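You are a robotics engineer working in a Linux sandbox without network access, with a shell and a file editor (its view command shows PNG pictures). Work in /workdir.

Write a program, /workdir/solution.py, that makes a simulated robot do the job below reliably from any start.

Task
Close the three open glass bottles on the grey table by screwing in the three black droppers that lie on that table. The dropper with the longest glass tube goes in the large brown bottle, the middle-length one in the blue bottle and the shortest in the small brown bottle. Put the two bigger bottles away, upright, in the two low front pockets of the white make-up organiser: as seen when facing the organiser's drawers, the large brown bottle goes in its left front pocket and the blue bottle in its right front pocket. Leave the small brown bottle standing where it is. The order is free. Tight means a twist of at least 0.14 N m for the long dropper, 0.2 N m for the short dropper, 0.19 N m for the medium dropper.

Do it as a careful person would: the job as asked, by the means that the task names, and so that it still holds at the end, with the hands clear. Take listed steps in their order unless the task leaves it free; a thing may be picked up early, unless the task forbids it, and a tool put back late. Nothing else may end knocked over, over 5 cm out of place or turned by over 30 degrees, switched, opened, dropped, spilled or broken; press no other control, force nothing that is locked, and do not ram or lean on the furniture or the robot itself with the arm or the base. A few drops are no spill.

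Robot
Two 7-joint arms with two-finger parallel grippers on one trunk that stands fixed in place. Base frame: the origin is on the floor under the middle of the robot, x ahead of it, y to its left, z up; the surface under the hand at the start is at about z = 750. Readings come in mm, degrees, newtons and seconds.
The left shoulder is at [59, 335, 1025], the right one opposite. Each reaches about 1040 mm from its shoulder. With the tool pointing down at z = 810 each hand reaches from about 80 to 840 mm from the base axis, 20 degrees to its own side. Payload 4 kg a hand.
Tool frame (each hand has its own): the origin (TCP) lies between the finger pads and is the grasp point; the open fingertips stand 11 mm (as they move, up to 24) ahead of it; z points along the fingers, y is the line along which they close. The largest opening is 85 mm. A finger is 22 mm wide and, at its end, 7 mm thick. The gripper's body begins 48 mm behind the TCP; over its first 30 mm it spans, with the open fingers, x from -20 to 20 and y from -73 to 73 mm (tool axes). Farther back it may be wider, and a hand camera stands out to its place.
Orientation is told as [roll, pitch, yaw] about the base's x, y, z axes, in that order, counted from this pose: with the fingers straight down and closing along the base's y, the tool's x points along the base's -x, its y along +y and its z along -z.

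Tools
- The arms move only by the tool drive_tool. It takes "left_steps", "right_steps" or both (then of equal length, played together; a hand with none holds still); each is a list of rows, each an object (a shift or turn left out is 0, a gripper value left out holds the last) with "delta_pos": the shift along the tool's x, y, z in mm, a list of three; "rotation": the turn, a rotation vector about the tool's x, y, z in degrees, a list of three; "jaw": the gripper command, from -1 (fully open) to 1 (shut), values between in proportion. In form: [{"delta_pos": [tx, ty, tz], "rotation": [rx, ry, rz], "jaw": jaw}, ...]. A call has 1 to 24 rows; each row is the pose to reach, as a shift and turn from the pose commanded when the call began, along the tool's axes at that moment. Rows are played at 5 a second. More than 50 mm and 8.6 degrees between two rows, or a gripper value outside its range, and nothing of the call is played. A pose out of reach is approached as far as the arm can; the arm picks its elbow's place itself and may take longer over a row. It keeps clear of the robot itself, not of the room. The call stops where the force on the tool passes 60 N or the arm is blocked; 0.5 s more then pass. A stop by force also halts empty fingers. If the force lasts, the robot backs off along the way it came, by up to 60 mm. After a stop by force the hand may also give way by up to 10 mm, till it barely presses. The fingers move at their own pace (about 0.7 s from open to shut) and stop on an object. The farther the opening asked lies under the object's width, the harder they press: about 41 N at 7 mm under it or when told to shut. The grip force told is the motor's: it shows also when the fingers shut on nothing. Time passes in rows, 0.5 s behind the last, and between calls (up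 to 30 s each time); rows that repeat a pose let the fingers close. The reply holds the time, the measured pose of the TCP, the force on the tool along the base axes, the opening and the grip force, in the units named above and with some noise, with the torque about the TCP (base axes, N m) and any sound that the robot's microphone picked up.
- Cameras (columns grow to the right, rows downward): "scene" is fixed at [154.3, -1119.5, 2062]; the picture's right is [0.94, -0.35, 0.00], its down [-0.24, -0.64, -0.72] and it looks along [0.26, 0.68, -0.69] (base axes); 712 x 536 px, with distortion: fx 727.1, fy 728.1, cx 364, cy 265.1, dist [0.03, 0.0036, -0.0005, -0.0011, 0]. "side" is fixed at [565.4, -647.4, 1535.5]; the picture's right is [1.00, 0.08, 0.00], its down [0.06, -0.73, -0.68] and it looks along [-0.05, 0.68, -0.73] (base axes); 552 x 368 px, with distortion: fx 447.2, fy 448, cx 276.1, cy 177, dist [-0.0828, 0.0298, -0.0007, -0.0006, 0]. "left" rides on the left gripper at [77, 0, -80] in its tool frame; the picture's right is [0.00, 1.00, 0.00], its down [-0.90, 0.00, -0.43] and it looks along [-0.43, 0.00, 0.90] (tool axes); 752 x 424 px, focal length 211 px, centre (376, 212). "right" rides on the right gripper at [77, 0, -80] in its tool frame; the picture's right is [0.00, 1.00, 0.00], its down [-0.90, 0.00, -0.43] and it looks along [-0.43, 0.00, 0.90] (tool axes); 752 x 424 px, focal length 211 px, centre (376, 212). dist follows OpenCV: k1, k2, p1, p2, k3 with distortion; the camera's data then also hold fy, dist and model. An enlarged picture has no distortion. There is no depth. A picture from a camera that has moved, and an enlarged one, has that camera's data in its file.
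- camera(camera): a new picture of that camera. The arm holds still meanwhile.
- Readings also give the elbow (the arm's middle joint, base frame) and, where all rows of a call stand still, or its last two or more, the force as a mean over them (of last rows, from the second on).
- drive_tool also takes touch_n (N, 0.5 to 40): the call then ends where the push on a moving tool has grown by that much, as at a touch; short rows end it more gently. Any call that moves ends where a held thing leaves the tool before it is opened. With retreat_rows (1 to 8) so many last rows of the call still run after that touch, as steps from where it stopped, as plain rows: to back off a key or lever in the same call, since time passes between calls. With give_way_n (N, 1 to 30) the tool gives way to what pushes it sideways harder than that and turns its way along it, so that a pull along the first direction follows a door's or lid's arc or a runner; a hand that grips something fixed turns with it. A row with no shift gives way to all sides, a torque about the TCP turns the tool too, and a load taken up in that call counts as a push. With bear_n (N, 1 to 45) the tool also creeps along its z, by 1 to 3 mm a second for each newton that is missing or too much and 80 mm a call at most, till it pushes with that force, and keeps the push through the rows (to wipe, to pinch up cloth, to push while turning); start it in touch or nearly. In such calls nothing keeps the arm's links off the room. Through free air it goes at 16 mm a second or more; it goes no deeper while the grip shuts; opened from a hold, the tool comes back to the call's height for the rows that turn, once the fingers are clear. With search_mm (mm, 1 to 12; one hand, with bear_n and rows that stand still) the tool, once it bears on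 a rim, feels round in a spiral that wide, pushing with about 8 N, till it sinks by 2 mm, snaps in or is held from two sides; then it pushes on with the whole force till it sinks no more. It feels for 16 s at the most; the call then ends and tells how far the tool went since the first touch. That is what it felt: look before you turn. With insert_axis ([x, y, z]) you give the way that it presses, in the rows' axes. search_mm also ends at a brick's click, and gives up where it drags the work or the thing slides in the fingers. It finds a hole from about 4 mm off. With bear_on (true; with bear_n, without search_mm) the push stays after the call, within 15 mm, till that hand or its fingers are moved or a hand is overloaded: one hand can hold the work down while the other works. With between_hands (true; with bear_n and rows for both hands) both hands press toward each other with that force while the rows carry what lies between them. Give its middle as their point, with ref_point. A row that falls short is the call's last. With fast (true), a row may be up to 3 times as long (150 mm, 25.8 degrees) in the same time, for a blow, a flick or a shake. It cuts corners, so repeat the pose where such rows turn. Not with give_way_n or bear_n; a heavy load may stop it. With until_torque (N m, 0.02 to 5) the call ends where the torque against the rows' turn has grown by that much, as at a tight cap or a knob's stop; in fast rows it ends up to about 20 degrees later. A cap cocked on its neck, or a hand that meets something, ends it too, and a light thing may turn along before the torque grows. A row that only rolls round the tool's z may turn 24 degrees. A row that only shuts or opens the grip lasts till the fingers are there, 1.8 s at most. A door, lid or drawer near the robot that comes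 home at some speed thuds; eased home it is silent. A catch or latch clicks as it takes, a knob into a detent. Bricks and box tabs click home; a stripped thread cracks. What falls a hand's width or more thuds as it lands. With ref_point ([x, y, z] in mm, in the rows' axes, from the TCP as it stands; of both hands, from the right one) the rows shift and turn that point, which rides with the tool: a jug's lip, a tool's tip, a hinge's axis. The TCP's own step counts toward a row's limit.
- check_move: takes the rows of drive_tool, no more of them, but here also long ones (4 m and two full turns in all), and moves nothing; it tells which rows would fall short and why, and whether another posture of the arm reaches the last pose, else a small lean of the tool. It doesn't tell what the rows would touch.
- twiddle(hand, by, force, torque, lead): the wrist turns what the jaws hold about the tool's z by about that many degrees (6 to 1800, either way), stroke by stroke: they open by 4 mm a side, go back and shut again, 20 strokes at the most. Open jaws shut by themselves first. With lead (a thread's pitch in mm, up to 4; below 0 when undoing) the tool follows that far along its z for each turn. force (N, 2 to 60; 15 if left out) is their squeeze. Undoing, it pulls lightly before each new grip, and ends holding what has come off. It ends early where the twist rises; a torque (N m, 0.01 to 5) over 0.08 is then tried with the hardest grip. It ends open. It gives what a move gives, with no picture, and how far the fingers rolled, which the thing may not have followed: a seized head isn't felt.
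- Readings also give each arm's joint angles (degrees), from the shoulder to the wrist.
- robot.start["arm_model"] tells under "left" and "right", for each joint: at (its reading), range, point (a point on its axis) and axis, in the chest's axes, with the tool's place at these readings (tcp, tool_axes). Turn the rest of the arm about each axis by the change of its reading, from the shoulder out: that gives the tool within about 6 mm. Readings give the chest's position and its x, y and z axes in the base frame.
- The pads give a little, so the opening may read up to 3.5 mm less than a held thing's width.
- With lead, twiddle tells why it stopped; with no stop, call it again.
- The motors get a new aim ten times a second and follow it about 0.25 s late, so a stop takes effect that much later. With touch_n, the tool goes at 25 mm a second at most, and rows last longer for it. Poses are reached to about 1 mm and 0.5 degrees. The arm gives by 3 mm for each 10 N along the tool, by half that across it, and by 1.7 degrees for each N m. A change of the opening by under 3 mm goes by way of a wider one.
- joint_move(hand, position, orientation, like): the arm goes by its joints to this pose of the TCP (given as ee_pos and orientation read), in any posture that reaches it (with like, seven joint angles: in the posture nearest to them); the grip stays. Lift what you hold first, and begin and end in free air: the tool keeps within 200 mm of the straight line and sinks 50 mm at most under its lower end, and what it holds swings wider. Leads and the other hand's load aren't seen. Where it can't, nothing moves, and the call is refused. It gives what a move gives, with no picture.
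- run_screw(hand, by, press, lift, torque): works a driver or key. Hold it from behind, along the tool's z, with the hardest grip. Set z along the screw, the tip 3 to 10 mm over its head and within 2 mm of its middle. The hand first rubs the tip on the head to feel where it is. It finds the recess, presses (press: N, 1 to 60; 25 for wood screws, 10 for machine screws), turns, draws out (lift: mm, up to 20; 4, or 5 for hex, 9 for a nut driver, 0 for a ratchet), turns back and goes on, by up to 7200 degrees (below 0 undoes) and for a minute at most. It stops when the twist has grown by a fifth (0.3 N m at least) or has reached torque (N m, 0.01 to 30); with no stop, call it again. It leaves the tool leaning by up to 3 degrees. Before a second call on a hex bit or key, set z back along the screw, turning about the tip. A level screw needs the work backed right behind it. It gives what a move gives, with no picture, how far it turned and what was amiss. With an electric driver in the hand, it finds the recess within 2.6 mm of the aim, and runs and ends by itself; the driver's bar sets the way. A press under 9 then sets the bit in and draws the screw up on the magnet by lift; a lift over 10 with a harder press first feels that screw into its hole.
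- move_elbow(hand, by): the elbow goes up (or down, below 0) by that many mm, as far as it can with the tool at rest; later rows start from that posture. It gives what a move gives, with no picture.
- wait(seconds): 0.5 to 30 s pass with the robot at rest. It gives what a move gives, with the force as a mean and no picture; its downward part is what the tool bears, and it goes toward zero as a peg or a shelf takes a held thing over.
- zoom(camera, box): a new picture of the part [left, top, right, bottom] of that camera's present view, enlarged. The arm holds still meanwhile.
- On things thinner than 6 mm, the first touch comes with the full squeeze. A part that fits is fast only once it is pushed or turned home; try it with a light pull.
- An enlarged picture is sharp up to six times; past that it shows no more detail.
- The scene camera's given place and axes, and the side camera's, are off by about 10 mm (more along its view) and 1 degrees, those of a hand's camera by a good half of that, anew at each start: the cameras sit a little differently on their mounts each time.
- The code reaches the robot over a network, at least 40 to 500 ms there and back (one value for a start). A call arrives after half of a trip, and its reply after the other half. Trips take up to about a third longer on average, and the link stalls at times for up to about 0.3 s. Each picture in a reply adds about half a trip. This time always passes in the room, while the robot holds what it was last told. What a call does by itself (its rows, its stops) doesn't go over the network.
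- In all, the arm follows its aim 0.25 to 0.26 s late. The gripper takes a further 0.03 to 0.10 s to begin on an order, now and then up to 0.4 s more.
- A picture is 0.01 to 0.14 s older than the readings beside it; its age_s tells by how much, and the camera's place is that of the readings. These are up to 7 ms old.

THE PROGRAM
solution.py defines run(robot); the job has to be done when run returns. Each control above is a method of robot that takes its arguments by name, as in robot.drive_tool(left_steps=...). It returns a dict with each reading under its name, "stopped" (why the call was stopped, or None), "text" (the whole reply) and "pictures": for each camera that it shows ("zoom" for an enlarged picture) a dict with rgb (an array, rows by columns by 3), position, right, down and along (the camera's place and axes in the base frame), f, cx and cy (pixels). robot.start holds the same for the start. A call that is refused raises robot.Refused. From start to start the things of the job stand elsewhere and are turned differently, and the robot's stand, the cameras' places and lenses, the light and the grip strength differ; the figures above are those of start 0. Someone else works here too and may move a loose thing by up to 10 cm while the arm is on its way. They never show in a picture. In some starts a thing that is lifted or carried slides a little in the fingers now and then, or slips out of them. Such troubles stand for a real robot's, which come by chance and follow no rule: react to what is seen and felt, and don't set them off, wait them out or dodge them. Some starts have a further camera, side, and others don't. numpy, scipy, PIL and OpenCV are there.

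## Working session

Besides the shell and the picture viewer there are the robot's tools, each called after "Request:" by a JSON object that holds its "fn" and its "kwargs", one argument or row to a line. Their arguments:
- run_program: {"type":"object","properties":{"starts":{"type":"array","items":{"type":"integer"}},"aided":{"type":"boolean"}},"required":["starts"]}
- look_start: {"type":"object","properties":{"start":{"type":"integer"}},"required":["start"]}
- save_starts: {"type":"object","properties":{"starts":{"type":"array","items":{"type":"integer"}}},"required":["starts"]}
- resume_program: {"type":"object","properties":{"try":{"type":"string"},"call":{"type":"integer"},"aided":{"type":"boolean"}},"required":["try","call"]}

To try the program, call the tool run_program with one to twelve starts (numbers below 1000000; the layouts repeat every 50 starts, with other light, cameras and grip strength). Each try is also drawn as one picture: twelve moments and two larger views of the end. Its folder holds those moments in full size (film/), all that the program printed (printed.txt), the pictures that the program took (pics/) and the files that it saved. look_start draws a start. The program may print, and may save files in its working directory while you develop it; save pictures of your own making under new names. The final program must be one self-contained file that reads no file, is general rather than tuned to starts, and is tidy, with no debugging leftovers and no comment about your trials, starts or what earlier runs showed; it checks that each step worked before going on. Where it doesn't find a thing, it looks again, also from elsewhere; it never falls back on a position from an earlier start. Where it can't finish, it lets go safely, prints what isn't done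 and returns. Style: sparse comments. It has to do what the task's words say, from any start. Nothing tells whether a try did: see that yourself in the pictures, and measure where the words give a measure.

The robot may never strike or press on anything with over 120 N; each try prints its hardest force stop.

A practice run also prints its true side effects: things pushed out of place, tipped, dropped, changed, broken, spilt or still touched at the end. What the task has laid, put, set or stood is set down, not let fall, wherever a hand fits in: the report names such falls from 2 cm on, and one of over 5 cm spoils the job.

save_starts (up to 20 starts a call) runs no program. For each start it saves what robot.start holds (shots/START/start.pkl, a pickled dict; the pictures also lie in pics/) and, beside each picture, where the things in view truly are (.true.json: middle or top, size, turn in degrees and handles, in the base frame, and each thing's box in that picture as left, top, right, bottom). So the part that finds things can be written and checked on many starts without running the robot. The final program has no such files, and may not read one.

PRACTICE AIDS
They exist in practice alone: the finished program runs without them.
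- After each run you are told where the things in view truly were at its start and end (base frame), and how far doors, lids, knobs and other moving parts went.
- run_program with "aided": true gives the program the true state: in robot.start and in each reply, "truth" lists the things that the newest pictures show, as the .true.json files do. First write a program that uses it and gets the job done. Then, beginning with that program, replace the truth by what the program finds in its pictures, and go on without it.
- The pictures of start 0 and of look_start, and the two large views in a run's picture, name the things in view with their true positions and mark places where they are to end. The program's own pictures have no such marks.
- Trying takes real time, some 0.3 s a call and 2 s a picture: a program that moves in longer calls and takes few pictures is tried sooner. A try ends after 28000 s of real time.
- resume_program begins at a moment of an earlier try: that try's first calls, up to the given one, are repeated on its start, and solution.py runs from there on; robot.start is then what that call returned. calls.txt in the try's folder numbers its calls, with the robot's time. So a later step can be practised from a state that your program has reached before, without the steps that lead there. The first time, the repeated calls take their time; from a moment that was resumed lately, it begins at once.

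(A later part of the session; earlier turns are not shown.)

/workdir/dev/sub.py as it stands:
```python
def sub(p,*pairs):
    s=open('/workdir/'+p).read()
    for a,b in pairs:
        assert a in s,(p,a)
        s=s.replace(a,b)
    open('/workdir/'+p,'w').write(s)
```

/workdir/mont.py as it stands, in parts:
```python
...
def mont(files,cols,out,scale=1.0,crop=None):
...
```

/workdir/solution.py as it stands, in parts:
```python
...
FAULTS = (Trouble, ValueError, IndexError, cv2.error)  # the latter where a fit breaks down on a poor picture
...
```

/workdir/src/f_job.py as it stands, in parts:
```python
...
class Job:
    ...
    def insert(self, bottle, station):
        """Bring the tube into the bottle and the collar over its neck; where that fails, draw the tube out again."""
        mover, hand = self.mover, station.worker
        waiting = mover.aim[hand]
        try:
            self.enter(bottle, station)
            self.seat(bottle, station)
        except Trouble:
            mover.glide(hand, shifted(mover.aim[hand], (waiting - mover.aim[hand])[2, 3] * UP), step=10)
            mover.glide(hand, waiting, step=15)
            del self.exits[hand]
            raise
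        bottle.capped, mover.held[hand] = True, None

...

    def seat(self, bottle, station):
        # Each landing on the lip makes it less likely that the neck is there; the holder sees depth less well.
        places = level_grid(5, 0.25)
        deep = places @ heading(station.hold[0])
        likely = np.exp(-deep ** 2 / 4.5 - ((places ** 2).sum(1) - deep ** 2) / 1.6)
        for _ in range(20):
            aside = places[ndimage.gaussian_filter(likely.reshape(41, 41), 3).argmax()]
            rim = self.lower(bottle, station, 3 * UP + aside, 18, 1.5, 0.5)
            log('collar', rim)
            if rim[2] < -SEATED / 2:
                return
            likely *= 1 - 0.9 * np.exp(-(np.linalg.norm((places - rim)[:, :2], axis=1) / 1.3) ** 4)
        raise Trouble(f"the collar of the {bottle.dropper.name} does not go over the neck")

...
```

Request:
{"fn": "run_program", "kwargs": {
  "starts": [64,65]
}}

```text
start 64: the program ran to its end; ended at 1036 s after 581 calls; force stops 0; side effects: none; picture: runs/031_start64/film.png
truly, at the start (base frame, mm): large dropper bottle middle [774.0, 8.0, 805.0], turned 133.0 degrees; lavender bottle middle [718.0, -214.0, 789.0], turned -107.0 degrees; slim dropper bottle middle [760.0, -69.0, 779.0], turned -133.0 degrees; organiser left front pocket top [909.0, 8.0, 757.0], turned -90.0 degrees; organiser right front pocket top [909.0, -261.0, 757.0], turned -90.0 degrees; long dropper middle [596.0, 110.0, 758.0], turned -90.0 degrees; short dropper middle [634.0, -35.0, 761.0], turned 165.0 degrees; medium dropper middle [580.0, -230.0, 760.0], turned -90.0 degrees
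truly, at the end (base frame, mm): large dropper bottle middle [909.0, 12.0, 812.0], turned 134.0 degrees; lavender bottle middle [909.0, -263.0, 796.0], turned -106.0 degrees; slim dropper bottle middle [761.0, -69.0, 779.0], turned -135.0 degrees; organiser left front pocket top [909.0, 8.0, 757.0], turned -90.0 degrees; organiser right front pocket top [909.0, -261.0, 757.0], turned -90.0 degrees
truly, parts that move: organiser lid turns from 0 (shut) to 67 (open) degrees: -0 at the start, -0 to -0 on the way, -0 at the end; organiser top drawer slides from 0 (shut) to 140 (open) mm: 0 at the start, 0 to 0 on the way, 0 at the end; swivel mirror turns from 0 (shut) to 180 (open) degrees: 124.1 at the start, 124.1 to 124.2 on the way, 124.2 at the end; organiser bottom drawer slides from 0 (shut) to 140 (open) mm: 0 at the start, 0 to 0 on the way, 0 at the end; oil pump slides from 0 (shut) to 15 (open) mm: -0 at the start, -0 to -0 on the way, -0 at the end
The large brown bottle is closed with the long dropper, to a twist of 0.28 N m.
The blue bottle is closed with the medium dropper, to a twist of 0.29 N m.
The small brown bottle is closed with the short dropper, to a twist of 0.32 N m.
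Done: all three bottles are closed and in their places.

start 65: the program ran to its end; ended at 906 s after 500 calls; force stops 0; side effects: none; picture: runs/031_start65/film.png
truly, at the start (base frame, mm): large dropper bottle middle [712.0, 97.0, 805.0], turned 56.0 degrees; lavender bottle middle [660.0, -115.0, 789.0], turned -62.0 degrees; slim dropper bottle middle [713.0, 4.0, 779.0], turned -169.0 degrees; organiser left front pocket top [859.0, 94.0, 757.0], turned -90.0 degrees; organiser right front pocket top [859.0, -175.0, 757.0], turned -90.0 degrees; medium dropper middle [530.0, -130.0, 760.0], turned -90.0 degrees; long dropper middle [546.0, 210.0, 758.0], turned -90.0 degrees; short dropper middle [584.0, 65.0, 761.0], turned 165.0 degrees; perfume cap middle [864.0, -24.0, 909.0], turned -82.0 degrees; perfume bottle middle [864.0, -24.0, 861.0], turned -82.0 degrees
truly, at the end (base frame, mm): large dropper bottle middle [861.0, 97.0, 812.0], turned 55.0 degrees; lavender bottle middle [858.0, -174.0, 796.0], turned -62.0 degrees; slim dropper bottle middle [714.0, 4.0, 779.0], turned -172.0 degrees; organiser left front pocket top [859.0, 94.0, 757.0], turned -90.0 degrees; organiser right front pocket top [859.0, -174.0, 757.0], turned -90.0 degrees; glass stirring rod middle [615.0, -650.0, 753.0], turned -82.0 degrees
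truly, parts that move: organiser lid turns from 0 (shut) to 67 (open) degrees: -0 at the start, -0 to -0 on the way, -0 at the end; organiser top drawer slides from 0 (shut) to 140 (open) mm: 0 at the start, 0 to 0 on the way, 0 at the end; swivel mirror turns from 0 (shut) to 180 (open) degrees: 124.1 at the start, 124.1 to 124.2 on the way, 124.2 at the end; organiser bottom drawer slides from 0 (shut) to 140 (open) mm: 0 at the start, 0 to 0 on the way, 0 at the end
The large brown bottle is closed with the long dropper, to a twist of 0.27 N m.
The blue bottle is closed with the medium dropper, to a twist of 0.31 N m.
The small brown bottle is closed with the short dropper, to a twist of 0.30 N m.
Done: all three bottles are closed and in their places.
```

```bash
cd /workdir && python - <<'E'
exec(open('dev/sub.py').read())
sub('src/f_job.py',('''            self.seat(bottle, station)
        except Trouble:
''','''            self.seat(bottle, station)
        except FAULTS:
'''),
('''    def seat(self, bottle, station):
''','''    def seat(self, bottle, station):
        """Feel for the place where the collar drops over the neck."""
'''))
E
python final.py; cp solution.py /workdir/dev/final_v1.py; md5sum solution.py; grep -n -i "open(\|truth\|trial\|debug\|pickle\|start [0-9]" solution.py
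```

```text
once: ['_blue', '_light', '_dark', '_brown', '_robot']
attrs never read: set()
long: []
1998 lines
2e0bc7bb080cc13912ec3456249fd3ff  solution.py
```

Request:
{"fn": "run_program", "kwargs": {
  "starts": [30,31,32,33,34,35,36,37,38,39]
}}

```text
start 30: the program ran to its end; ended at 981 s after 583 calls; force stops 0; side effects: none; picture: runs/032_start30/film.png
truly, at the start (base frame, mm): large dropper bottle middle [722.0, 135.0, 805.0], turned -114.0 degrees; lavender bottle middle [680.0, -95.0, 789.0], turned 112.0 degrees; slim dropper bottle middle [738.0, 69.0, 779.0], turned 146.0 degrees; organiser left front pocket top [859.0, 145.0, 757.0], turned -90.0 degrees; medium dropper middle [529.0, -230.0, 760.0], turned -90.0 degrees; long dropper middle [546.0, 110.0, 758.0], turned -90.0 degrees; short dropper middle [584.0, -35.0, 761.0], turned 165.0 degrees; perfume cap middle [864.0, 27.0, 909.0], turned -82.0 degrees; perfume bottle middle [864.0, 27.0, 861.0], turned -82.0 degrees
truly, at the end (base frame, mm): large dropper bottle middle [861.0, 149.0, 812.0], turned -115.0 degrees; lavender bottle middle [860.0, -125.0, 796.0], turned 112.0 degrees; slim dropper bottle middle [739.0, 68.0, 779.0], turned 142.0 degrees; organiser right front pocket top [859.0, -124.0, 757.0], turned -90.0 degrees
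truly, parts that move: organiser lid turns from 0 (shut) to 67 (open) degrees: -0 at the start, -0 to -0 on the way, -0 at the end; organiser top drawer slides from 0 (shut) to 140 (open) mm: 0 at the start, 0 to 0 on the way, 0 at the end; swivel mirror turns from 0 (shut) to 180 (open) degrees: 124.1 at the start, 124.1 to 124.2 on the way, 124.2 at the end; organiser bottom drawer slides from 0 (shut) to 140 (open) mm: 0 at the start, 0 to 0 on the way, 0 at the end; oil pump slides from 0 (shut) to 15 (open) mm: -0 at the start, -0 to -0 on the way, -0 at the end
The large brown bottle is closed with the long dropper, to a twist of 0.25 N m.
The blue bottle is closed with the medium dropper, to a twist of 0.29 N m.
The small brown bottle is closed with the short dropper, to a twist of 0.30 N m.
Done: all three bottles are closed and in their places.

start 31: the program ran to its end; ended at 965 s after 545 calls; force stops 0; side effects: none; picture: runs/032_start31/film.png
truly, at the start (base frame, mm): large dropper bottle middle [722.0, 130.0, 805.0], turned 109.0 degrees; lavender bottle middle [680.0, -101.0, 789.0], turned -90.0 degrees; slim dropper bottle middle [715.0, 56.0, 779.0], turned 111.0 degrees; organiser left front pocket top [859.0, 152.0, 757.0], turned -90.0 degrees; organiser right front pocket top [859.0, -117.0, 757.0], turned -90.0 degrees; medium dropper middle [529.0, -230.0, 760.0], turned -90.0 degrees; short dropper middle [584.0, -35.0, 761.0], turned 165.0 degrees; long dropper middle [546.0, 110.0, 758.0], turned -90.0 degrees; perfume cap middle [864.0, 34.0, 909.0], turned -82.0 degrees; perfume bottle middle [864.0, 34.0, 861.0], turned -82.0 degrees; organiser lid middle [893.0, 18.0, 870.0], turned to -0.0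 degrees (shut 0.0, open 67.0)
truly, at the end (base frame, mm): large dropper bottle middle [859.0, 158.0, 812.0], turned 110.0 degrees; lavender bottle middle [857.0, -116.0, 796.0], turned -93.0 degrees; slim dropper bottle middle [716.0, 56.0, 779.0], turned 110.0 degrees; organiser left front pocket top [859.0, 152.0, 757.0], turned -90.0 degrees; organiser right front pocket top [859.0, -117.0, 757.0], turned -90.0 degrees
truly, parts that move: organiser lid turns from 0 (shut) to 67 (open) degrees: -0 at the start, -0 to -0 on the way, -0 at the end; organiser top drawer slides from 0 (shut) to 140 (open) mm: 0 at the start, 0 to 0 on the way, 0 at the end; swivel mirror turns from 0 (shut) to 180 (open) degrees: 124.1 at the start, 124.1 to 124.2 on the way, 124.2 at the end; organiser bottom drawer slides from 0 (shut) to 140 (open) mm: 0 at the start, 0 to 0 on the way, 0 at the end; oil pump slides from 0 (shut) to 15 (open) mm: -0 at the start, -0 to -0 on the way, -0 at the end
The large brown bottle is closed with the long dropper, to a twist of 0.26 N m.
The blue bottle is closed with the medium dropper, to a twist of 0.30 N m.
The small brown bottle is closed with the short dropper, to a twist of 0.32 N m.
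Done: all three bottles are closed and in their places.

start 32: the program ran to its end; ended at 917 s after 530 calls; force stops 0; side effects: none; picture: runs/032_start32/film.png
truly, at the start (base frame, mm): large dropper bottle middle [727.0, 222.0, 805.0], turned 162.0 degrees; lavender bottle middle [682.0, -58.0, 789.0], turned 6.0 degrees; slim dropper bottle middle [726.0, 112.0, 779.0], turned -20.0 degrees; organiser right front pocket top [859.0, -64.0, 757.0], turned -90.0 degrees; medium dropper middle [529.0, -180.0, 760.0], turned -90.0 degrees; short dropper middle [584.0, 15.0, 761.0], turned 165.0 degrees; long dropper middle [546.0, 160.0, 758.0], turned -90.0 degrees; perfume cap middle [864.0, 87.0, 909.0], turned -82.0 degrees; perfume bottle middle [864.0, 87.0, 861.0], turned -82.0 degrees; organiser lid middle [893.0, 71.0, 870.0], turned to -0.0 degrees (shut 0.0, open 67.0)
truly, at the end (base frame, mm): large dropper bottle middle [856.0, 208.0, 812.0], turned 163.0 degrees; lavender bottle middle [857.0, -65.0, 796.0], turned 5.0 degrees; slim dropper bottle middle [727.0, 113.0, 779.0], turned -22.0 degrees; organiser left front pocket top [859.0, 205.0, 757.0], turned -90.0 degrees; organiser right front pocket top [859.0, -64.0, 757.0], turned -90.0 degrees
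truly, parts that move: organiser lid turns from 0 (shut) to 67 (open) degrees: -0 at the start, -0 to -0 on the way, -0 at the end; organiser top drawer slides from 0 (shut) to 140 (open) mm: 0 at the start, 0 to 0 on the way, 0 at the end; swivel mirror turns from 0 (shut) to 180 (open) degrees: 124.1 at the start, 124.1 to 124.2 on the way, 124.2 at the end; organiser bottom drawer slides from 0 (shut) to 140 (open) mm: 0 at the start, 0 to 0 on the way, 0 at the end; oil pump slides from 0 (shut) to 15 (open) mm: -0 at the start, -0 to -0 on the way, -0 at the end
The large brown bottle is closed with the long dropper, to a twist of 0.26 N m.
The blue bottle is closed with the medium dropper, to a twist of 0.29 N m.
The small brown bottle is closed with the short dropper, to a twist of 0.32 N m.
Done: all three bottles are closed and in their places.

start 33: the program ran to its end; ended at 839 s after 504 calls; force stops 0; side effects: none; picture: runs/032_start33/film.png
truly, at the start (base frame, mm): large dropper bottle middle [703.0, 75.0, 805.0], turned -11.0 degrees; lavender bottle middle [673.0, -107.0, 789.0], turned -28.0 degrees; slim dropper bottle middle [713.0, -23.0, 779.0], turned -77.0 degrees; organiser right front pocket top [859.0, -184.0, 757.0], turned -90.0 degrees; long dropper middle [546.0, 210.0, 758.0], turned -90.0 degrees; medium dropper middle [530.0, -130.0, 760.0], turned -90.0 degrees; short dropper middle [584.0, 65.0, 761.0], turned 165.0 degrees; perfume cap middle [863.0, -33.0, 909.0], turned -82.0 degrees
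truly, at the end (base frame, mm): large dropper bottle middle [859.0, 90.0, 812.0], turned -9.0 degrees; lavender bottle middle [860.0, -185.0, 796.0], turned -28.0 degrees; slim dropper bottle middle [713.0, -25.0, 779.0], turned -79.0 degrees; organiser right front pocket top [859.0, -184.0, 757.0], turned -90.0 degrees; glass stirring rod middle [615.0, -650.0, 753.0], turned -82.0 degrees
truly, parts that move: organiser lid turns from 0 (shut) to 67 (open) degrees: -0 at the start, -0 to -0 on the way, -0 at the end; organiser top drawer slides from 0 (shut) to 140 (open) mm: 0 at the start, 0 to 0 on the way, 0 at the end; swivel mirror turns from 0 (shut) to 180 (open) degrees: 124.1 at the start, 124.1 to 124.2 on the way, 124.2 at the end; organiser bottom drawer slides from 0 (shut) to 140 (open) mm: 0 at the start, 0 to 0 on the way, 0 at the end
The large brown bottle is closed with the long dropper, to a twist of 0.25 N m.
The blue bottle is closed with the medium dropper, to a twist of 0.37 N m.
The small brown bottle is closed with the short dropper, to a twist of 0.31 N m.
Done: all three bottles are closed and in their places.

start 34: the program ran to its end; ended at 983 s after 528 calls; force stops 0; side effects: none; picture: runs/032_start34/film.png
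truly, at the start (base frame, mm): large dropper bottle middle [706.0, 199.0, 805.0], turned -101.0 degrees; lavender bottle middle [666.0, -73.0, 789.0], turned -175.0 degrees; slim dropper bottle middle [723.0, 79.0, 779.0], turned -106.0 degrees; long dropper middle [546.0, 160.0, 758.0], turned -90.0 degrees; medium dropper middle [529.0, -180.0, 760.0], turned -90.0 degrees; short dropper middle [584.0, 15.0, 761.0], turned 165.0 degrees
truly, at the end (base frame, mm): large dropper bottle middle [859.0, 196.0, 812.0], turned -102.0 degrees; lavender bottle middle [860.0, -78.0, 796.0], turned -176.0 degrees; slim dropper bottle middle [723.0, 79.0, 779.0], turned -108.0 degrees; organiser left front pocket top [859.0, 192.0, 757.0], turned -90.0 degrees; organiser right front pocket top [859.0, -77.0, 757.0], turned -90.0 degrees
truly, parts that move: organiser lid turns from 0 (shut) to 67 (open) degrees: -0 at the start, -0 to -0 on the way, -0 at the end; organiser top drawer slides from 0 (shut) to 140 (open) mm: 0 at the start, 0 to 0 on the way, 0 at the end; organiser bottom drawer slides from 0 (shut) to 140 (open) mm: 0 at the start, 0 to 0 on the way, 0 at the end; swivel mirror turns from 0 (shut) to 180 (open) degrees: 124.1 at the start, 124.1 to 124.2 on the way, 124.2 at the end; oil pump slides from 0 (shut) to 15 (open) mm: -0 at the start, -0 to -0 on the way, -0 at the end
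The large brown bottle is closed with the long dropper, to a twist of 0.24 N m.
The blue bottle is closed with the medium dropper, to a twist of 0.30 N m.
The small brown bottle is closed with the short dropper, to a twist of 0.30 N m.
Done: all three bottles are closed and in their places.

start 35: the program ran to its end; ended at 967 s after 587 calls; force stops 0; side effects: none; picture: runs/032_start35/film.png
truly, at the start (base frame, mm): large dropper bottle middle [722.0, 55.0, 805.0], turned -70.0 degrees; lavender bottle middle [674.0, -179.0, 789.0], turned -58.0 degrees; slim dropper bottle middle [726.0, -68.0, 779.0], turned -20.0 degrees; organiser left front pocket top [859.0, 25.0, 757.0], turned -90.0 degrees; organiser right front pocket top [859.0, -244.0, 757.0], turned -90.0 degrees; long dropper middle [546.0, 160.0, 758.0], turned -90.0 degrees; short dropper middle [584.0, 15.0, 761.0], turned 165.0 degrees; medium dropper middle [529.0, -180.0, 760.0], turned -90.0 degrees; perfume cap middle [863.0, -93.0, 909.0], turned -82.0 degrees
truly, at the end (base frame, mm): large dropper bottle middle [859.0, 29.0, 812.0], turned -69.0 degrees; lavender bottle middle [857.0, -244.0, 796.0], turned -59.0 degrees; slim dropper bottle middle [726.0, -68.0, 779.0], turned -23.0 degrees; organiser left front pocket top [859.0, 25.0, 757.0], turned -90.0 degrees; organiser right front pocket top [859.0, -244.0, 757.0], turned -90.0 degrees
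truly, parts that move: organiser lid turns from 0 (shut) to 67 (open) degrees: -0 at the start, -0 to -0 on the way, -0 at the end; organiser top drawer slides from 0 (shut) to 140 (open) mm: 0 at the start, 0 to 0 on the way, 0 at the end; swivel mirror turns from 0 (shut) to 180 (open) degrees: 124.1 at the start, 124.1 to 124.2 on the way, 124.2 at the end; organiser bottom drawer slides from 0 (shut) to 140 (open) mm: 0 at the start, 0 to 0 on the way, 0 at the end; oil pump slides from 0 (shut) to 15 (open) mm: -0 at the start, -0 to -0 on the way, -0 at the end
The large brown bottle is closed with the long dropper, to a twist of 0.37 N m.
The blue bottle is closed with the medium dropper, to a twist of 0.31 N m.
The small brown bottle is closed with the short dropper, to a twist of 0.32 N m.
Done: all three bottles are closed and in their places.

start 36: the program ran to its end; ended at 1092 s after 615 calls; force stops 0; side effects: none; picture: runs/032_start36/film.png
truly, at the start (base frame, mm): large dropper bottle middle [742.0, 2.0, 805.0], turned 63.0 degrees; lavender bottle middle [709.0, -124.0, 789.0], turned 37.0 degrees; slim dropper bottle middle [726.0, -61.0, 779.0], turned -20.0 degrees; organiser right front pocket top [859.0, -237.0, 757.0], turned -90.0 degrees; medium dropper middle [530.0, -180.0, 760.0], turned -90.0 degrees; long dropper middle [546.0, 160.0, 758.0], turned -90.0 degrees; short dropper middle [584.0, 15.0, 761.0], turned 165.0 degrees; perfume cap middle [864.0, -86.0, 909.0], turned -82.0 degrees; perfume bottle middle [864.0, -86.0, 861.0], turned -82.0 degrees; organiser lid middle [893.0, -102.0, 870.0], turned to -0.0 degrees (shut 0.0, open 67.0)
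truly, at the end (base frame, mm): large dropper bottle middle [859.0, 35.0, 812.0], turned 62.0 degrees; lavender bottle middle [860.0, -239.0, 796.0], turned 42.0 degrees; slim dropper bottle middle [726.0, -61.0, 779.0], turned -23.0 degrees; organiser right front pocket top [859.0, -236.0, 757.0], turned -90.0 degrees
truly, parts that move: organiser lid turns from 0 (shut) to 67 (open) degrees: -0 at the start, -0 to -0 on the way, -0 at the end; organiser top drawer slides from 0 (shut) to 140 (open) mm: 0 at the start, 0 to 0 on the way, 0 at the end; swivel mirror turns from 0 (shut) to 180 (open) degrees: 124.1 at the start, 124.1 to 124.2 on the way, 124.2 at the end; organiser bottom drawer slides from 0 (shut) to 140 (open) mm: 0 at the start, 0 to 0 on the way, 0 at the end; oil pump slides from 0 (shut) to 15 (open) mm: -0 at the start, -0 to -0 on the way, -0 at the end
The large brown bottle is closed with the long dropper, to a twist of 0.26 N m.
The blue bottle is closed with the medium dropper, to a twist of 0.30 N m.
Setback: the blue bottle slid or met something, and was set down on the way
The small brown bottle is closed with the short dropper, to a twist of 0.31 N m.
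Done: all three bottles are closed and in their places.

start 37: the program ran to its end; ended at 1097 s after 538 calls; force stops 0; side effects: none; picture: runs/032_start37/film.png
truly, at the start (base frame, mm): large dropper bottle middle [740.0, 213.0, 805.0], turned -43.0 degrees; lavender bottle middle [682.0, -25.0, 789.0], turned 178.0 degrees; slim dropper bottle middle [722.0, 103.0, 779.0], turned -57.0 degrees; organiser right front pocket top [859.0, -64.0, 757.0], turned -90.0 degrees; long dropper middle [546.0, 210.0, 758.0], turned -90.0 degrees; medium dropper middle [530.0, -130.0, 760.0], turned -90.0 degrees; short dropper middle [584.0, 65.0, 761.0], turned 165.0 degrees; perfume cap middle [864.0, 87.0, 909.0], turned -82.0 degrees; perfume bottle middle [864.0, 87.0, 861.0], turned -82.0 degrees
truly, at the end (base frame, mm): large dropper bottle middle [858.0, 209.0, 812.0], turned -44.0 degrees; lavender bottle middle [857.0, -65.0, 796.0], turned 177.0 degrees; slim dropper bottle middle [723.0, 103.0, 779.0], turned -58.0 degrees; organiser left front pocket top [859.0, 205.0, 757.0], turned -90.0 degrees; organiser right front pocket top [859.0, -64.0, 757.0], turned -90.0 degrees; glass stirring rod middle [615.0, -650.0, 753.0], turned -82.0 degrees
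truly, parts that move: organiser lid turns from 0 (shut) to 67 (open) degrees: -0 at the start, -0 to -0 on the way, -0 at the end; organiser top drawer slides from 0 (shut) to 140 (open) mm: 0 at the start, 0 to 0 on the way, 0 at the end; swivel mirror turns from 0 (shut) to 180 (open) degrees: 124.1 at the start, 124.1 to 124.2 on the way, 124.2 at the end; organiser bottom drawer slides from 0 (shut) to 140 (open) mm: 0 at the start, 0 to 0 on the way, 0 at the end; oil pump slides from 0 (shut) to 15 (open) mm: -0 at the start, -0 to -0 on the way, -0 at the end
The large brown bottle is closed with the long dropper, to a twist of 0.24 N m.
The blue bottle is closed with the medium dropper, to a twist of 0.30 N m.
The small brown bottle is closed with the short dropper, to a twist of 0.30 N m.
Done: all three bottles are closed and in their places.

start 38: the program ran to its end; ended at 1088 s after 626 calls; force stops 0; side effects: none; picture: runs/032_start38/film.png
truly, at the start (base frame, mm): large dropper bottle middle [786.0, 187.0, 805.0], turned 86.0 degrees; lavender bottle middle [739.0, -47.0, 789.0], turned 122.0 degrees; slim dropper bottle middle [784.0, 41.0, 779.0], turned -23.0 degrees; organiser left front pocket top [909.0, 150.0, 757.0], turned -90.0 degrees; organiser right front pocket top [909.0, -119.0, 757.0], turned -90.0 degrees; medium dropper middle [580.0, -180.0, 760.0], turned -90.0 degrees; long dropper middle [596.0, 160.0, 758.0], turned -90.0 degrees; short dropper middle [634.0, 15.0, 761.0], turned 165.0 degrees
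truly, at the end (base frame, mm): large dropper bottle middle [911.0, 151.0, 812.0], turned 89.0 degrees; lavender bottle middle [905.0, -121.0, 796.0], turned 120.0 degrees; slim dropper bottle middle [785.0, 41.0, 779.0], turned -24.0 degrees; organiser left front pocket top [909.0, 150.0, 757.0], turned -90.0 degrees; organiser right front pocket top [909.0, -118.0, 757.0], turned -90.0 degrees
truly, parts that move: organiser lid turns from 0 (shut) to 67 (open) degrees: -0 at the start, -0 to -0 on the way, -0 at the end; organiser top drawer slides from 0 (shut) to 140 (open) mm: 0 at the start, 0 to 0 on the way, 0 at the end; swivel mirror turns from 0 (shut) to 180 (open) degrees: 124.1 at the start, 124.1 to 124.2 on the way, 124.2 at the end; organiser bottom drawer slides from 0 (shut) to 140 (open) mm: 0 at the start, 0 to 0 on the way, 0 at the end; oil pump slides from 0 (shut) to 15 (open) mm: -0 at the start, -0 to -0 on the way, -0 at the end
The large brown bottle is closed with the long dropper, to a twist of 0.24 N m.
Setback: the large brown bottle slid or met something, and was set down on the way
The blue bottle is closed with the medium dropper, to a twist of 0.30 N m.
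Setback: the blue bottle slid or met something, and was set down on the way
Setback: the blue bottle slid or met something, and was set down on the way
The small brown bottle is closed with the short dropper, to a twist of 0.31 N m.
Done: all three bottles are closed and in their places.

start 39: the program ran to its end; ended at 1076 s after 644 calls; force stops 0; side effects: none; picture: runs/032_start39/film.png
truly, at the start (base frame, mm): large dropper bottle middle [706.0, 122.0, 805.0], turned 141.0 degrees; lavender bottle middle [676.0, -156.0, 789.0], turned -99.0 degrees; slim dropper bottle middle [701.0, -25.0, 779.0], turned -96.0 degrees; medium dropper middle [530.0, -130.0, 760.0], turned -90.0 degrees; long dropper middle [546.0, 210.0, 758.0], turned -90.0 degrees; short dropper middle [584.0, 65.0, 761.0], turned 165.0 degrees; perfume cap middle [863.0, -38.0, 909.0], turned -82.0 degrees; perfume bottle middle [863.0, -38.0, 861.0], turned -82.0 degrees; organiser lid middle [893.0, -54.0, 870.0], turned to -0.0 degrees (shut 0.0, open 67.0); organiser top drawer middle [896.0, -54.0, 830.0], slid to 0.0 (shut 0.0, open 140.0); swivel mirror middle [946.0, -54.0, 988.0], turned to 124.1 degrees (shut 0.0, open 180.0)
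truly, at the end (base frame, mm): large dropper bottle middle [856.0, 84.0, 812.0], turned 148.0 degrees; lavender bottle middle [856.0, -191.0, 796.0], turned -99.0 degrees; slim dropper bottle middle [702.0, -25.0, 779.0], turned -96.0 degrees; organiser right front pocket top [859.0, -189.0, 757.0], turned -90.0 degrees; glass stirring rod middle [615.0, -650.0, 753.0], turned -82.0 degrees
truly, parts that move: organiser lid turns from 0 (shut) to 67 (open) degrees: -0 at the start, -0 to -0 on the way, -0 at the end; organiser top drawer slides from 0 (shut) to 140 (open) mm: 0 at the start, 0 to 0 on the way, 0 at the end; swivel mirror turns from 0 (shut) to 180 (open) degrees: 124.1 at the start, 124.1 to 124.2 on the way, 124.2 at the end; organiser bottom drawer slides from 0 (shut) to 140 (open) mm: 0 at the start, 0 to 0 on the way, 0 at the end
Setback: the large brown bottle or its dropper is not to be seen
The large brown bottle is closed with the long dropper, to a twist of 0.24 N m.
Setback: the large brown bottle slid or met something, and was set down on the way
The blue bottle is closed with the medium dropper, to a twist of 0.30 N m.
The small brown bottle is closed with the short dropper, to a twist of 0.31 N m.
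Done: all three bottles are closed and in their places.
```

```bash
cd /workdir && ls runs/032_start39 runs/032_start39/film; ls runs/032_start39/pics | head -80 | tr '\n' ' '; echo; head -c 1500 runs/032_start39/calls.txt; python - <<'E'
import cv2,numpy as np
ims=[]
for s in range(30,40):
    im=cv2.imread(f'/workdir/runs/032_start{s}/film.png'); c=im[600:1000,0:640].copy()
    c=(255*(c/255.)**.7).astype(np.uint8); cv2.putText(c,str(s),(5,30),0,1,(0,255,255),2); ims.append(c)
ims+= [np.zeros_like(ims[0])]*2
cv2.imwrite('/workdir/v/ends.png',np.vstack([np.hstack(ims[i:i+3]) for i in range(0,12,3)]))
E
```

```text
runs/032_start39:
calls.txt
film
film.png
pics
printed.txt
solution.py

runs/032_start39/film:
00_0s.png
01_53s.png
02_80s.png
03_130s.png
04_178s.png
05_261s.png
06_330s.png
07_458s.png
08_574s.png
09_792s.png
10_925s.png
11_1076s.png
000_left.json 000_left.png 000_right.json 000_right.png 000_scene.json 000_scene.png 000_side.json 000_side.png 011_left.json 011_left.png 012_zoom.json 012_zoom.png 013_zoom.json 013_zoom.png 014_zoom.json 014_zoom.png 015_zoom.json 015_zoom.png 016_zoom.json 016_zoom.png 017_zoom.json 017_zoom.png 018_zoom.json 018_zoom.png 020_zoom.json 020_zoom.png 021_zoom.json 021_zoom.png 022_zoom.json 022_zoom.png 026_left.json 026_left.png 027_zoom.json 027_zoom.png 028_zoom.json 028_zoom.png 029_zoom.json 029_zoom.png 030_zoom.json 030_zoom.png 034_zoom.json 034_zoom.png 035_zoom.json 035_zoom.png 036_zoom.json 036_zoom.png 040_zoom.json 040_zoom.png 041_zoom.json 041_zoom.png 042_zoom.json 042_zoom.png 043_zoom.json 043_zoom.png 047_zoom.json 047_zoom.png 048_zoom.json 048_zoom.png 052_zoom.json 052_zoom.png 053_zoom.json 053_zoom.png 058_zoom.json 058_zoom.png 059_zoom.json 059_zoom.png 066_zoom.json 066_zoom.png 067_zoom.json 067_zoom.png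 068_zoom.json 068_zoom.png 072_zoom.json 072_zoom.png 073_zoom.json 073_zoom.png 074_zoom.json 074_zoom.png 075_zoom.json 075_zoom.png 
1 4.3 s joint_move
2 8.4 s joint_move
3 9.8 s drive_tool
4 11.3 s drive_tool
5 19.1 s joint_move
6 26.9 s joint_move
7 28.0 s wait
8 28.2 s camera
9 28.6 s zoom
10 29.8 s zoom
11 30.2 s zoom
12 31.0 s zoom
13 31.3 s zoom
14 31.6 s zoom
15 32.0 s zoom
16 32.3 s zoom
17 32.6 s zoom
18 32.8 s zoom
19 46.6 s joint_move
20 47.8 s wait
21 48.0 s camera
22 48.2 s zoom
23 48.6 s zoom
24 49.0 s zoom
25 49.4 s zoom
26 51.6 s joint_move
27 52.8 s wait
28 53.0 s zoom
29 53.3 s zoom
30 53.7 s zoom
31 58.3 s joint_move
32 59.4 s wait
33 59.6 s zoom
34 60.0 s zoom
35 60.2 s zoom
36 60.7 s zoom
37 67.2 s joint_move
38 68.3 s wait
39 68.5 s zoom
40 68.8 s zoom
41 74.0 s joint_move
42 75.2 s wait
43 75.3 s zoom
44 75.8 s zoom
45 79.5 s joint_move
46 82.9 s joint_move
47 84.1 s wait
48 84.2 s zoom
49 84.5 s zoom
50 88.0 s joint_move
51 91.2 s joint_move
52 96.3 s joint_move
53 97.4 s wait
54 97.6 s zoom
55 98.0 s zoom
56 98.4 s zoom
57 102.6 s joint_move
58 103.8 s wait
59 103.9 s zoom
60 104.3 s zoom
61 104.6 s zoom
62 105.1 s zoom
63 112.2 s joint_move
64 113.3 s wait
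65 113.5 s zoom
66 113.8 s zoom
67 114.1 s zoom
68 120.4 s joint_move
69 121.6 s wait
70 121.7 s zoom
71 122.2 s zoom
72 126.2 s joint_move
73 129.7 s joint_move
74 131.4 s joint_move
75 132.5 s wait
76 132.7 s zoom
77 132.9 s zoom
78 140.8 s joint_move
79 141.9 s wait
80 142.1 s camera
81 142.5 s zoom
82 143.7 s zoom
83 144.1 s zoom
84 144.9 s zoom
85 153.1 s joint_move
86 160.8 s joint_move
87 168.8 s joint_move
88 176.5 s joi
```

View /workdir/v/ends.png

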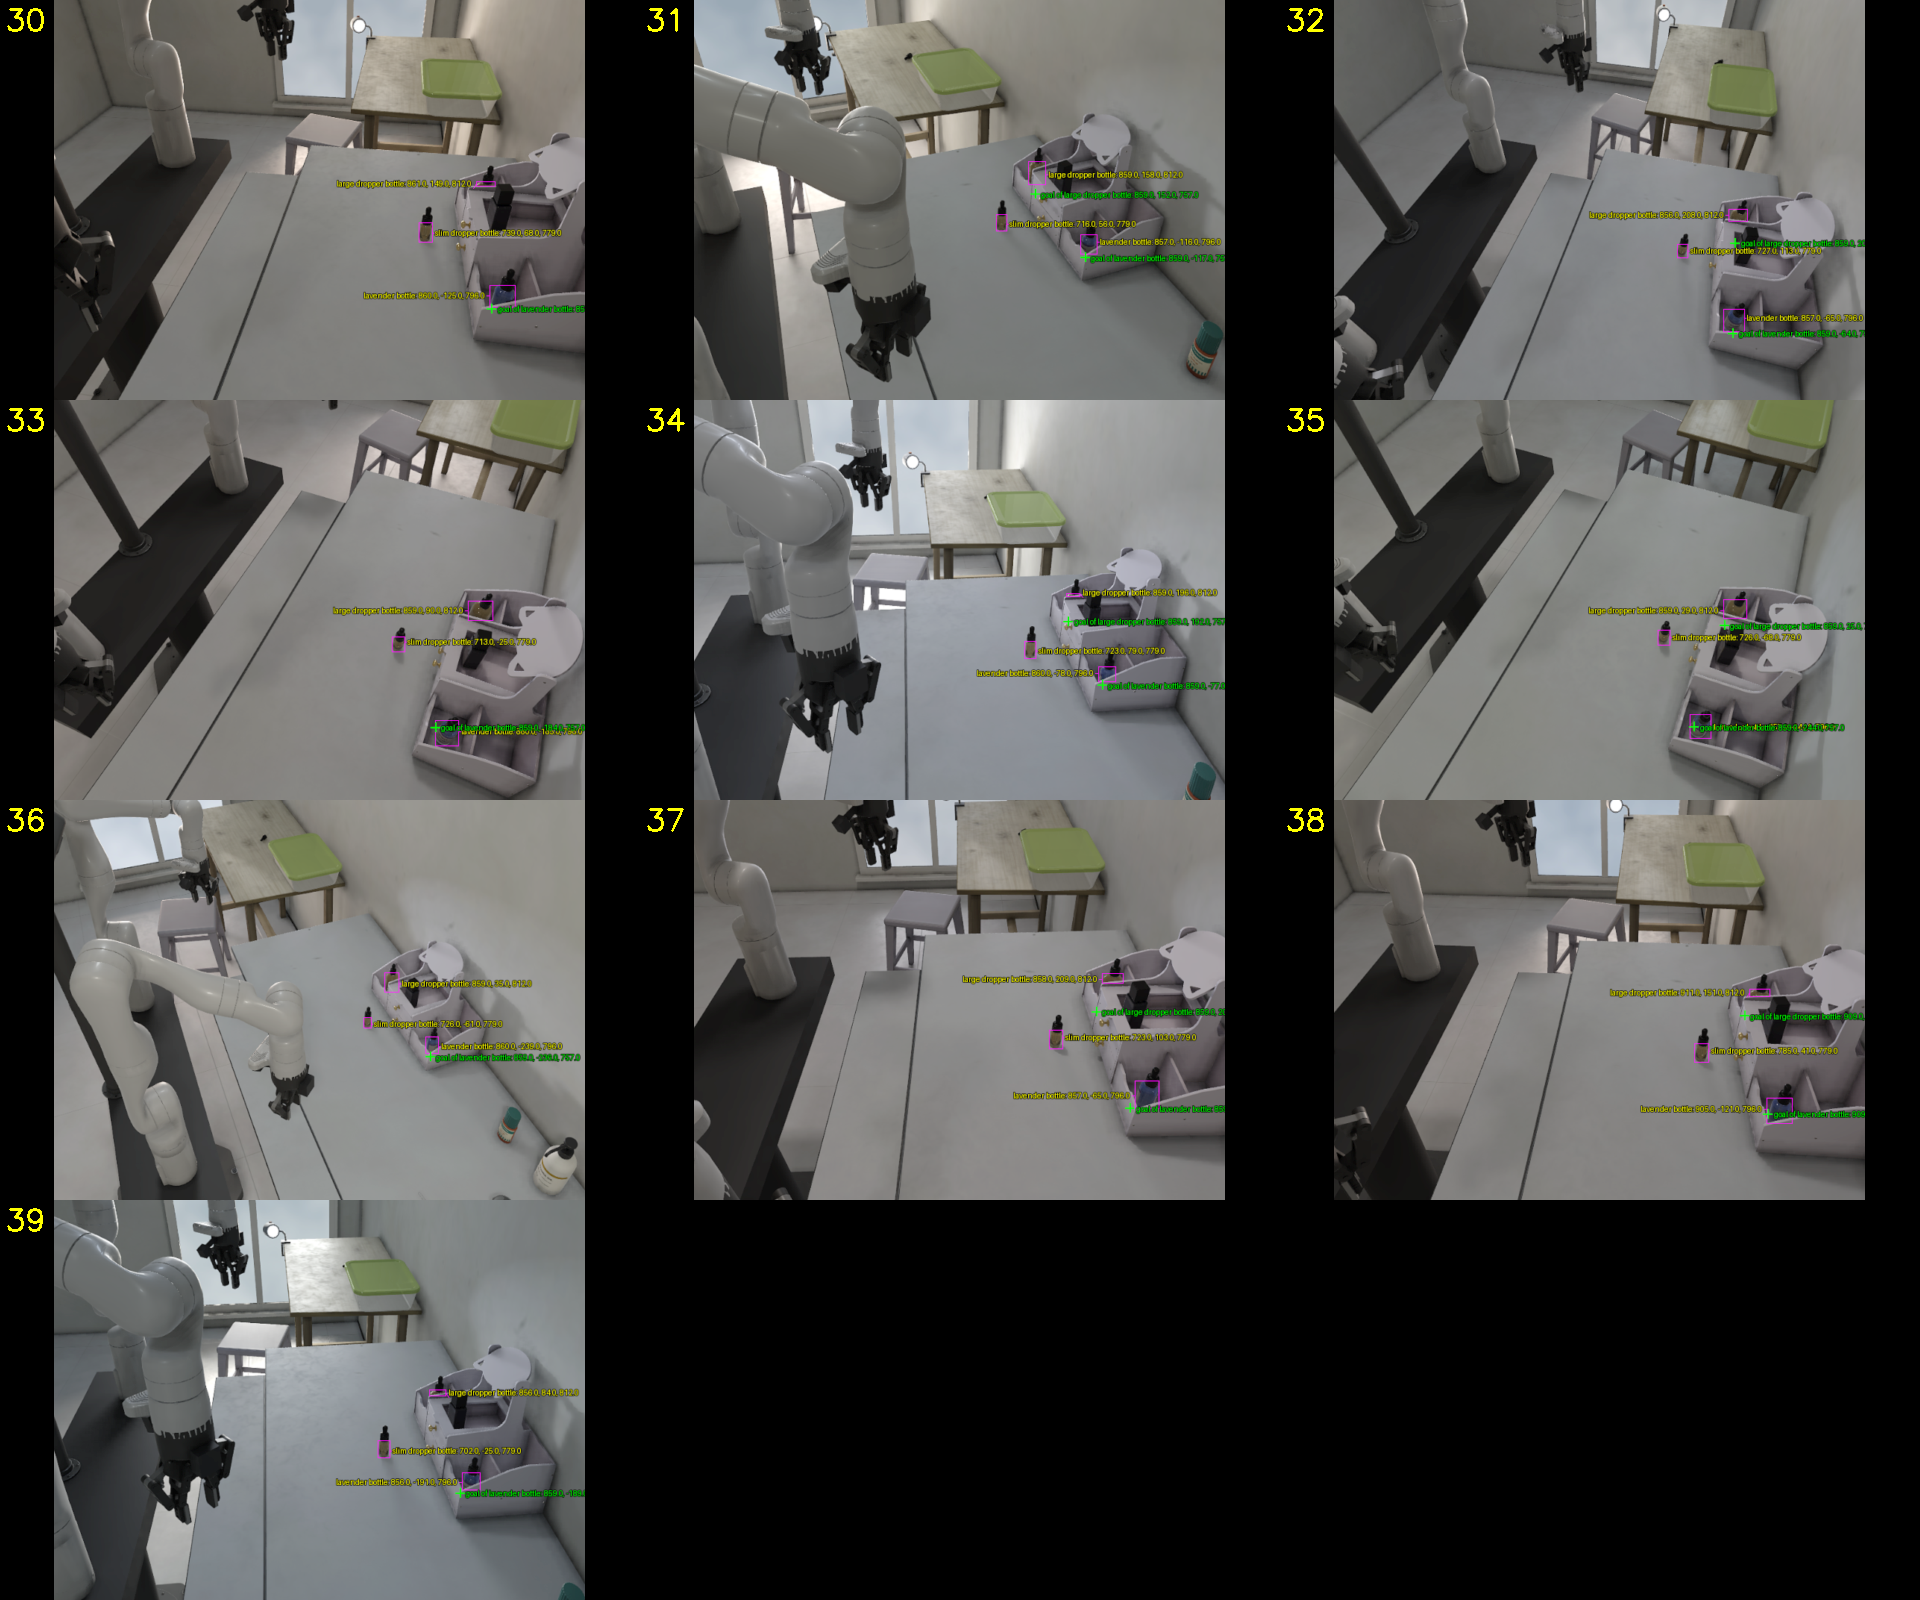

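```bash
cd /workdir && python - <<'E'
import cv2,numpy as np,glob,os,sys
sys.path.insert(0,'/workdir'); from mont import mont
F=[f for f in sorted(glob.glob('runs/032_start39/pics/*.png')) if 0<int(os.path.basename(f)[:3])<=76]
ims=[]
for f in F:
    im=cv2.imread(f); im=(255*(im/255.)**.7).astype(np.uint8); cv2.putText(im,os.path.basename(f)[:-4],(5,45),0,1.6,(0,255,255),3); ims.append(im)
mont(ims,6,'v/a.png',0.36); print(len(F))
E
```

```text
36
```

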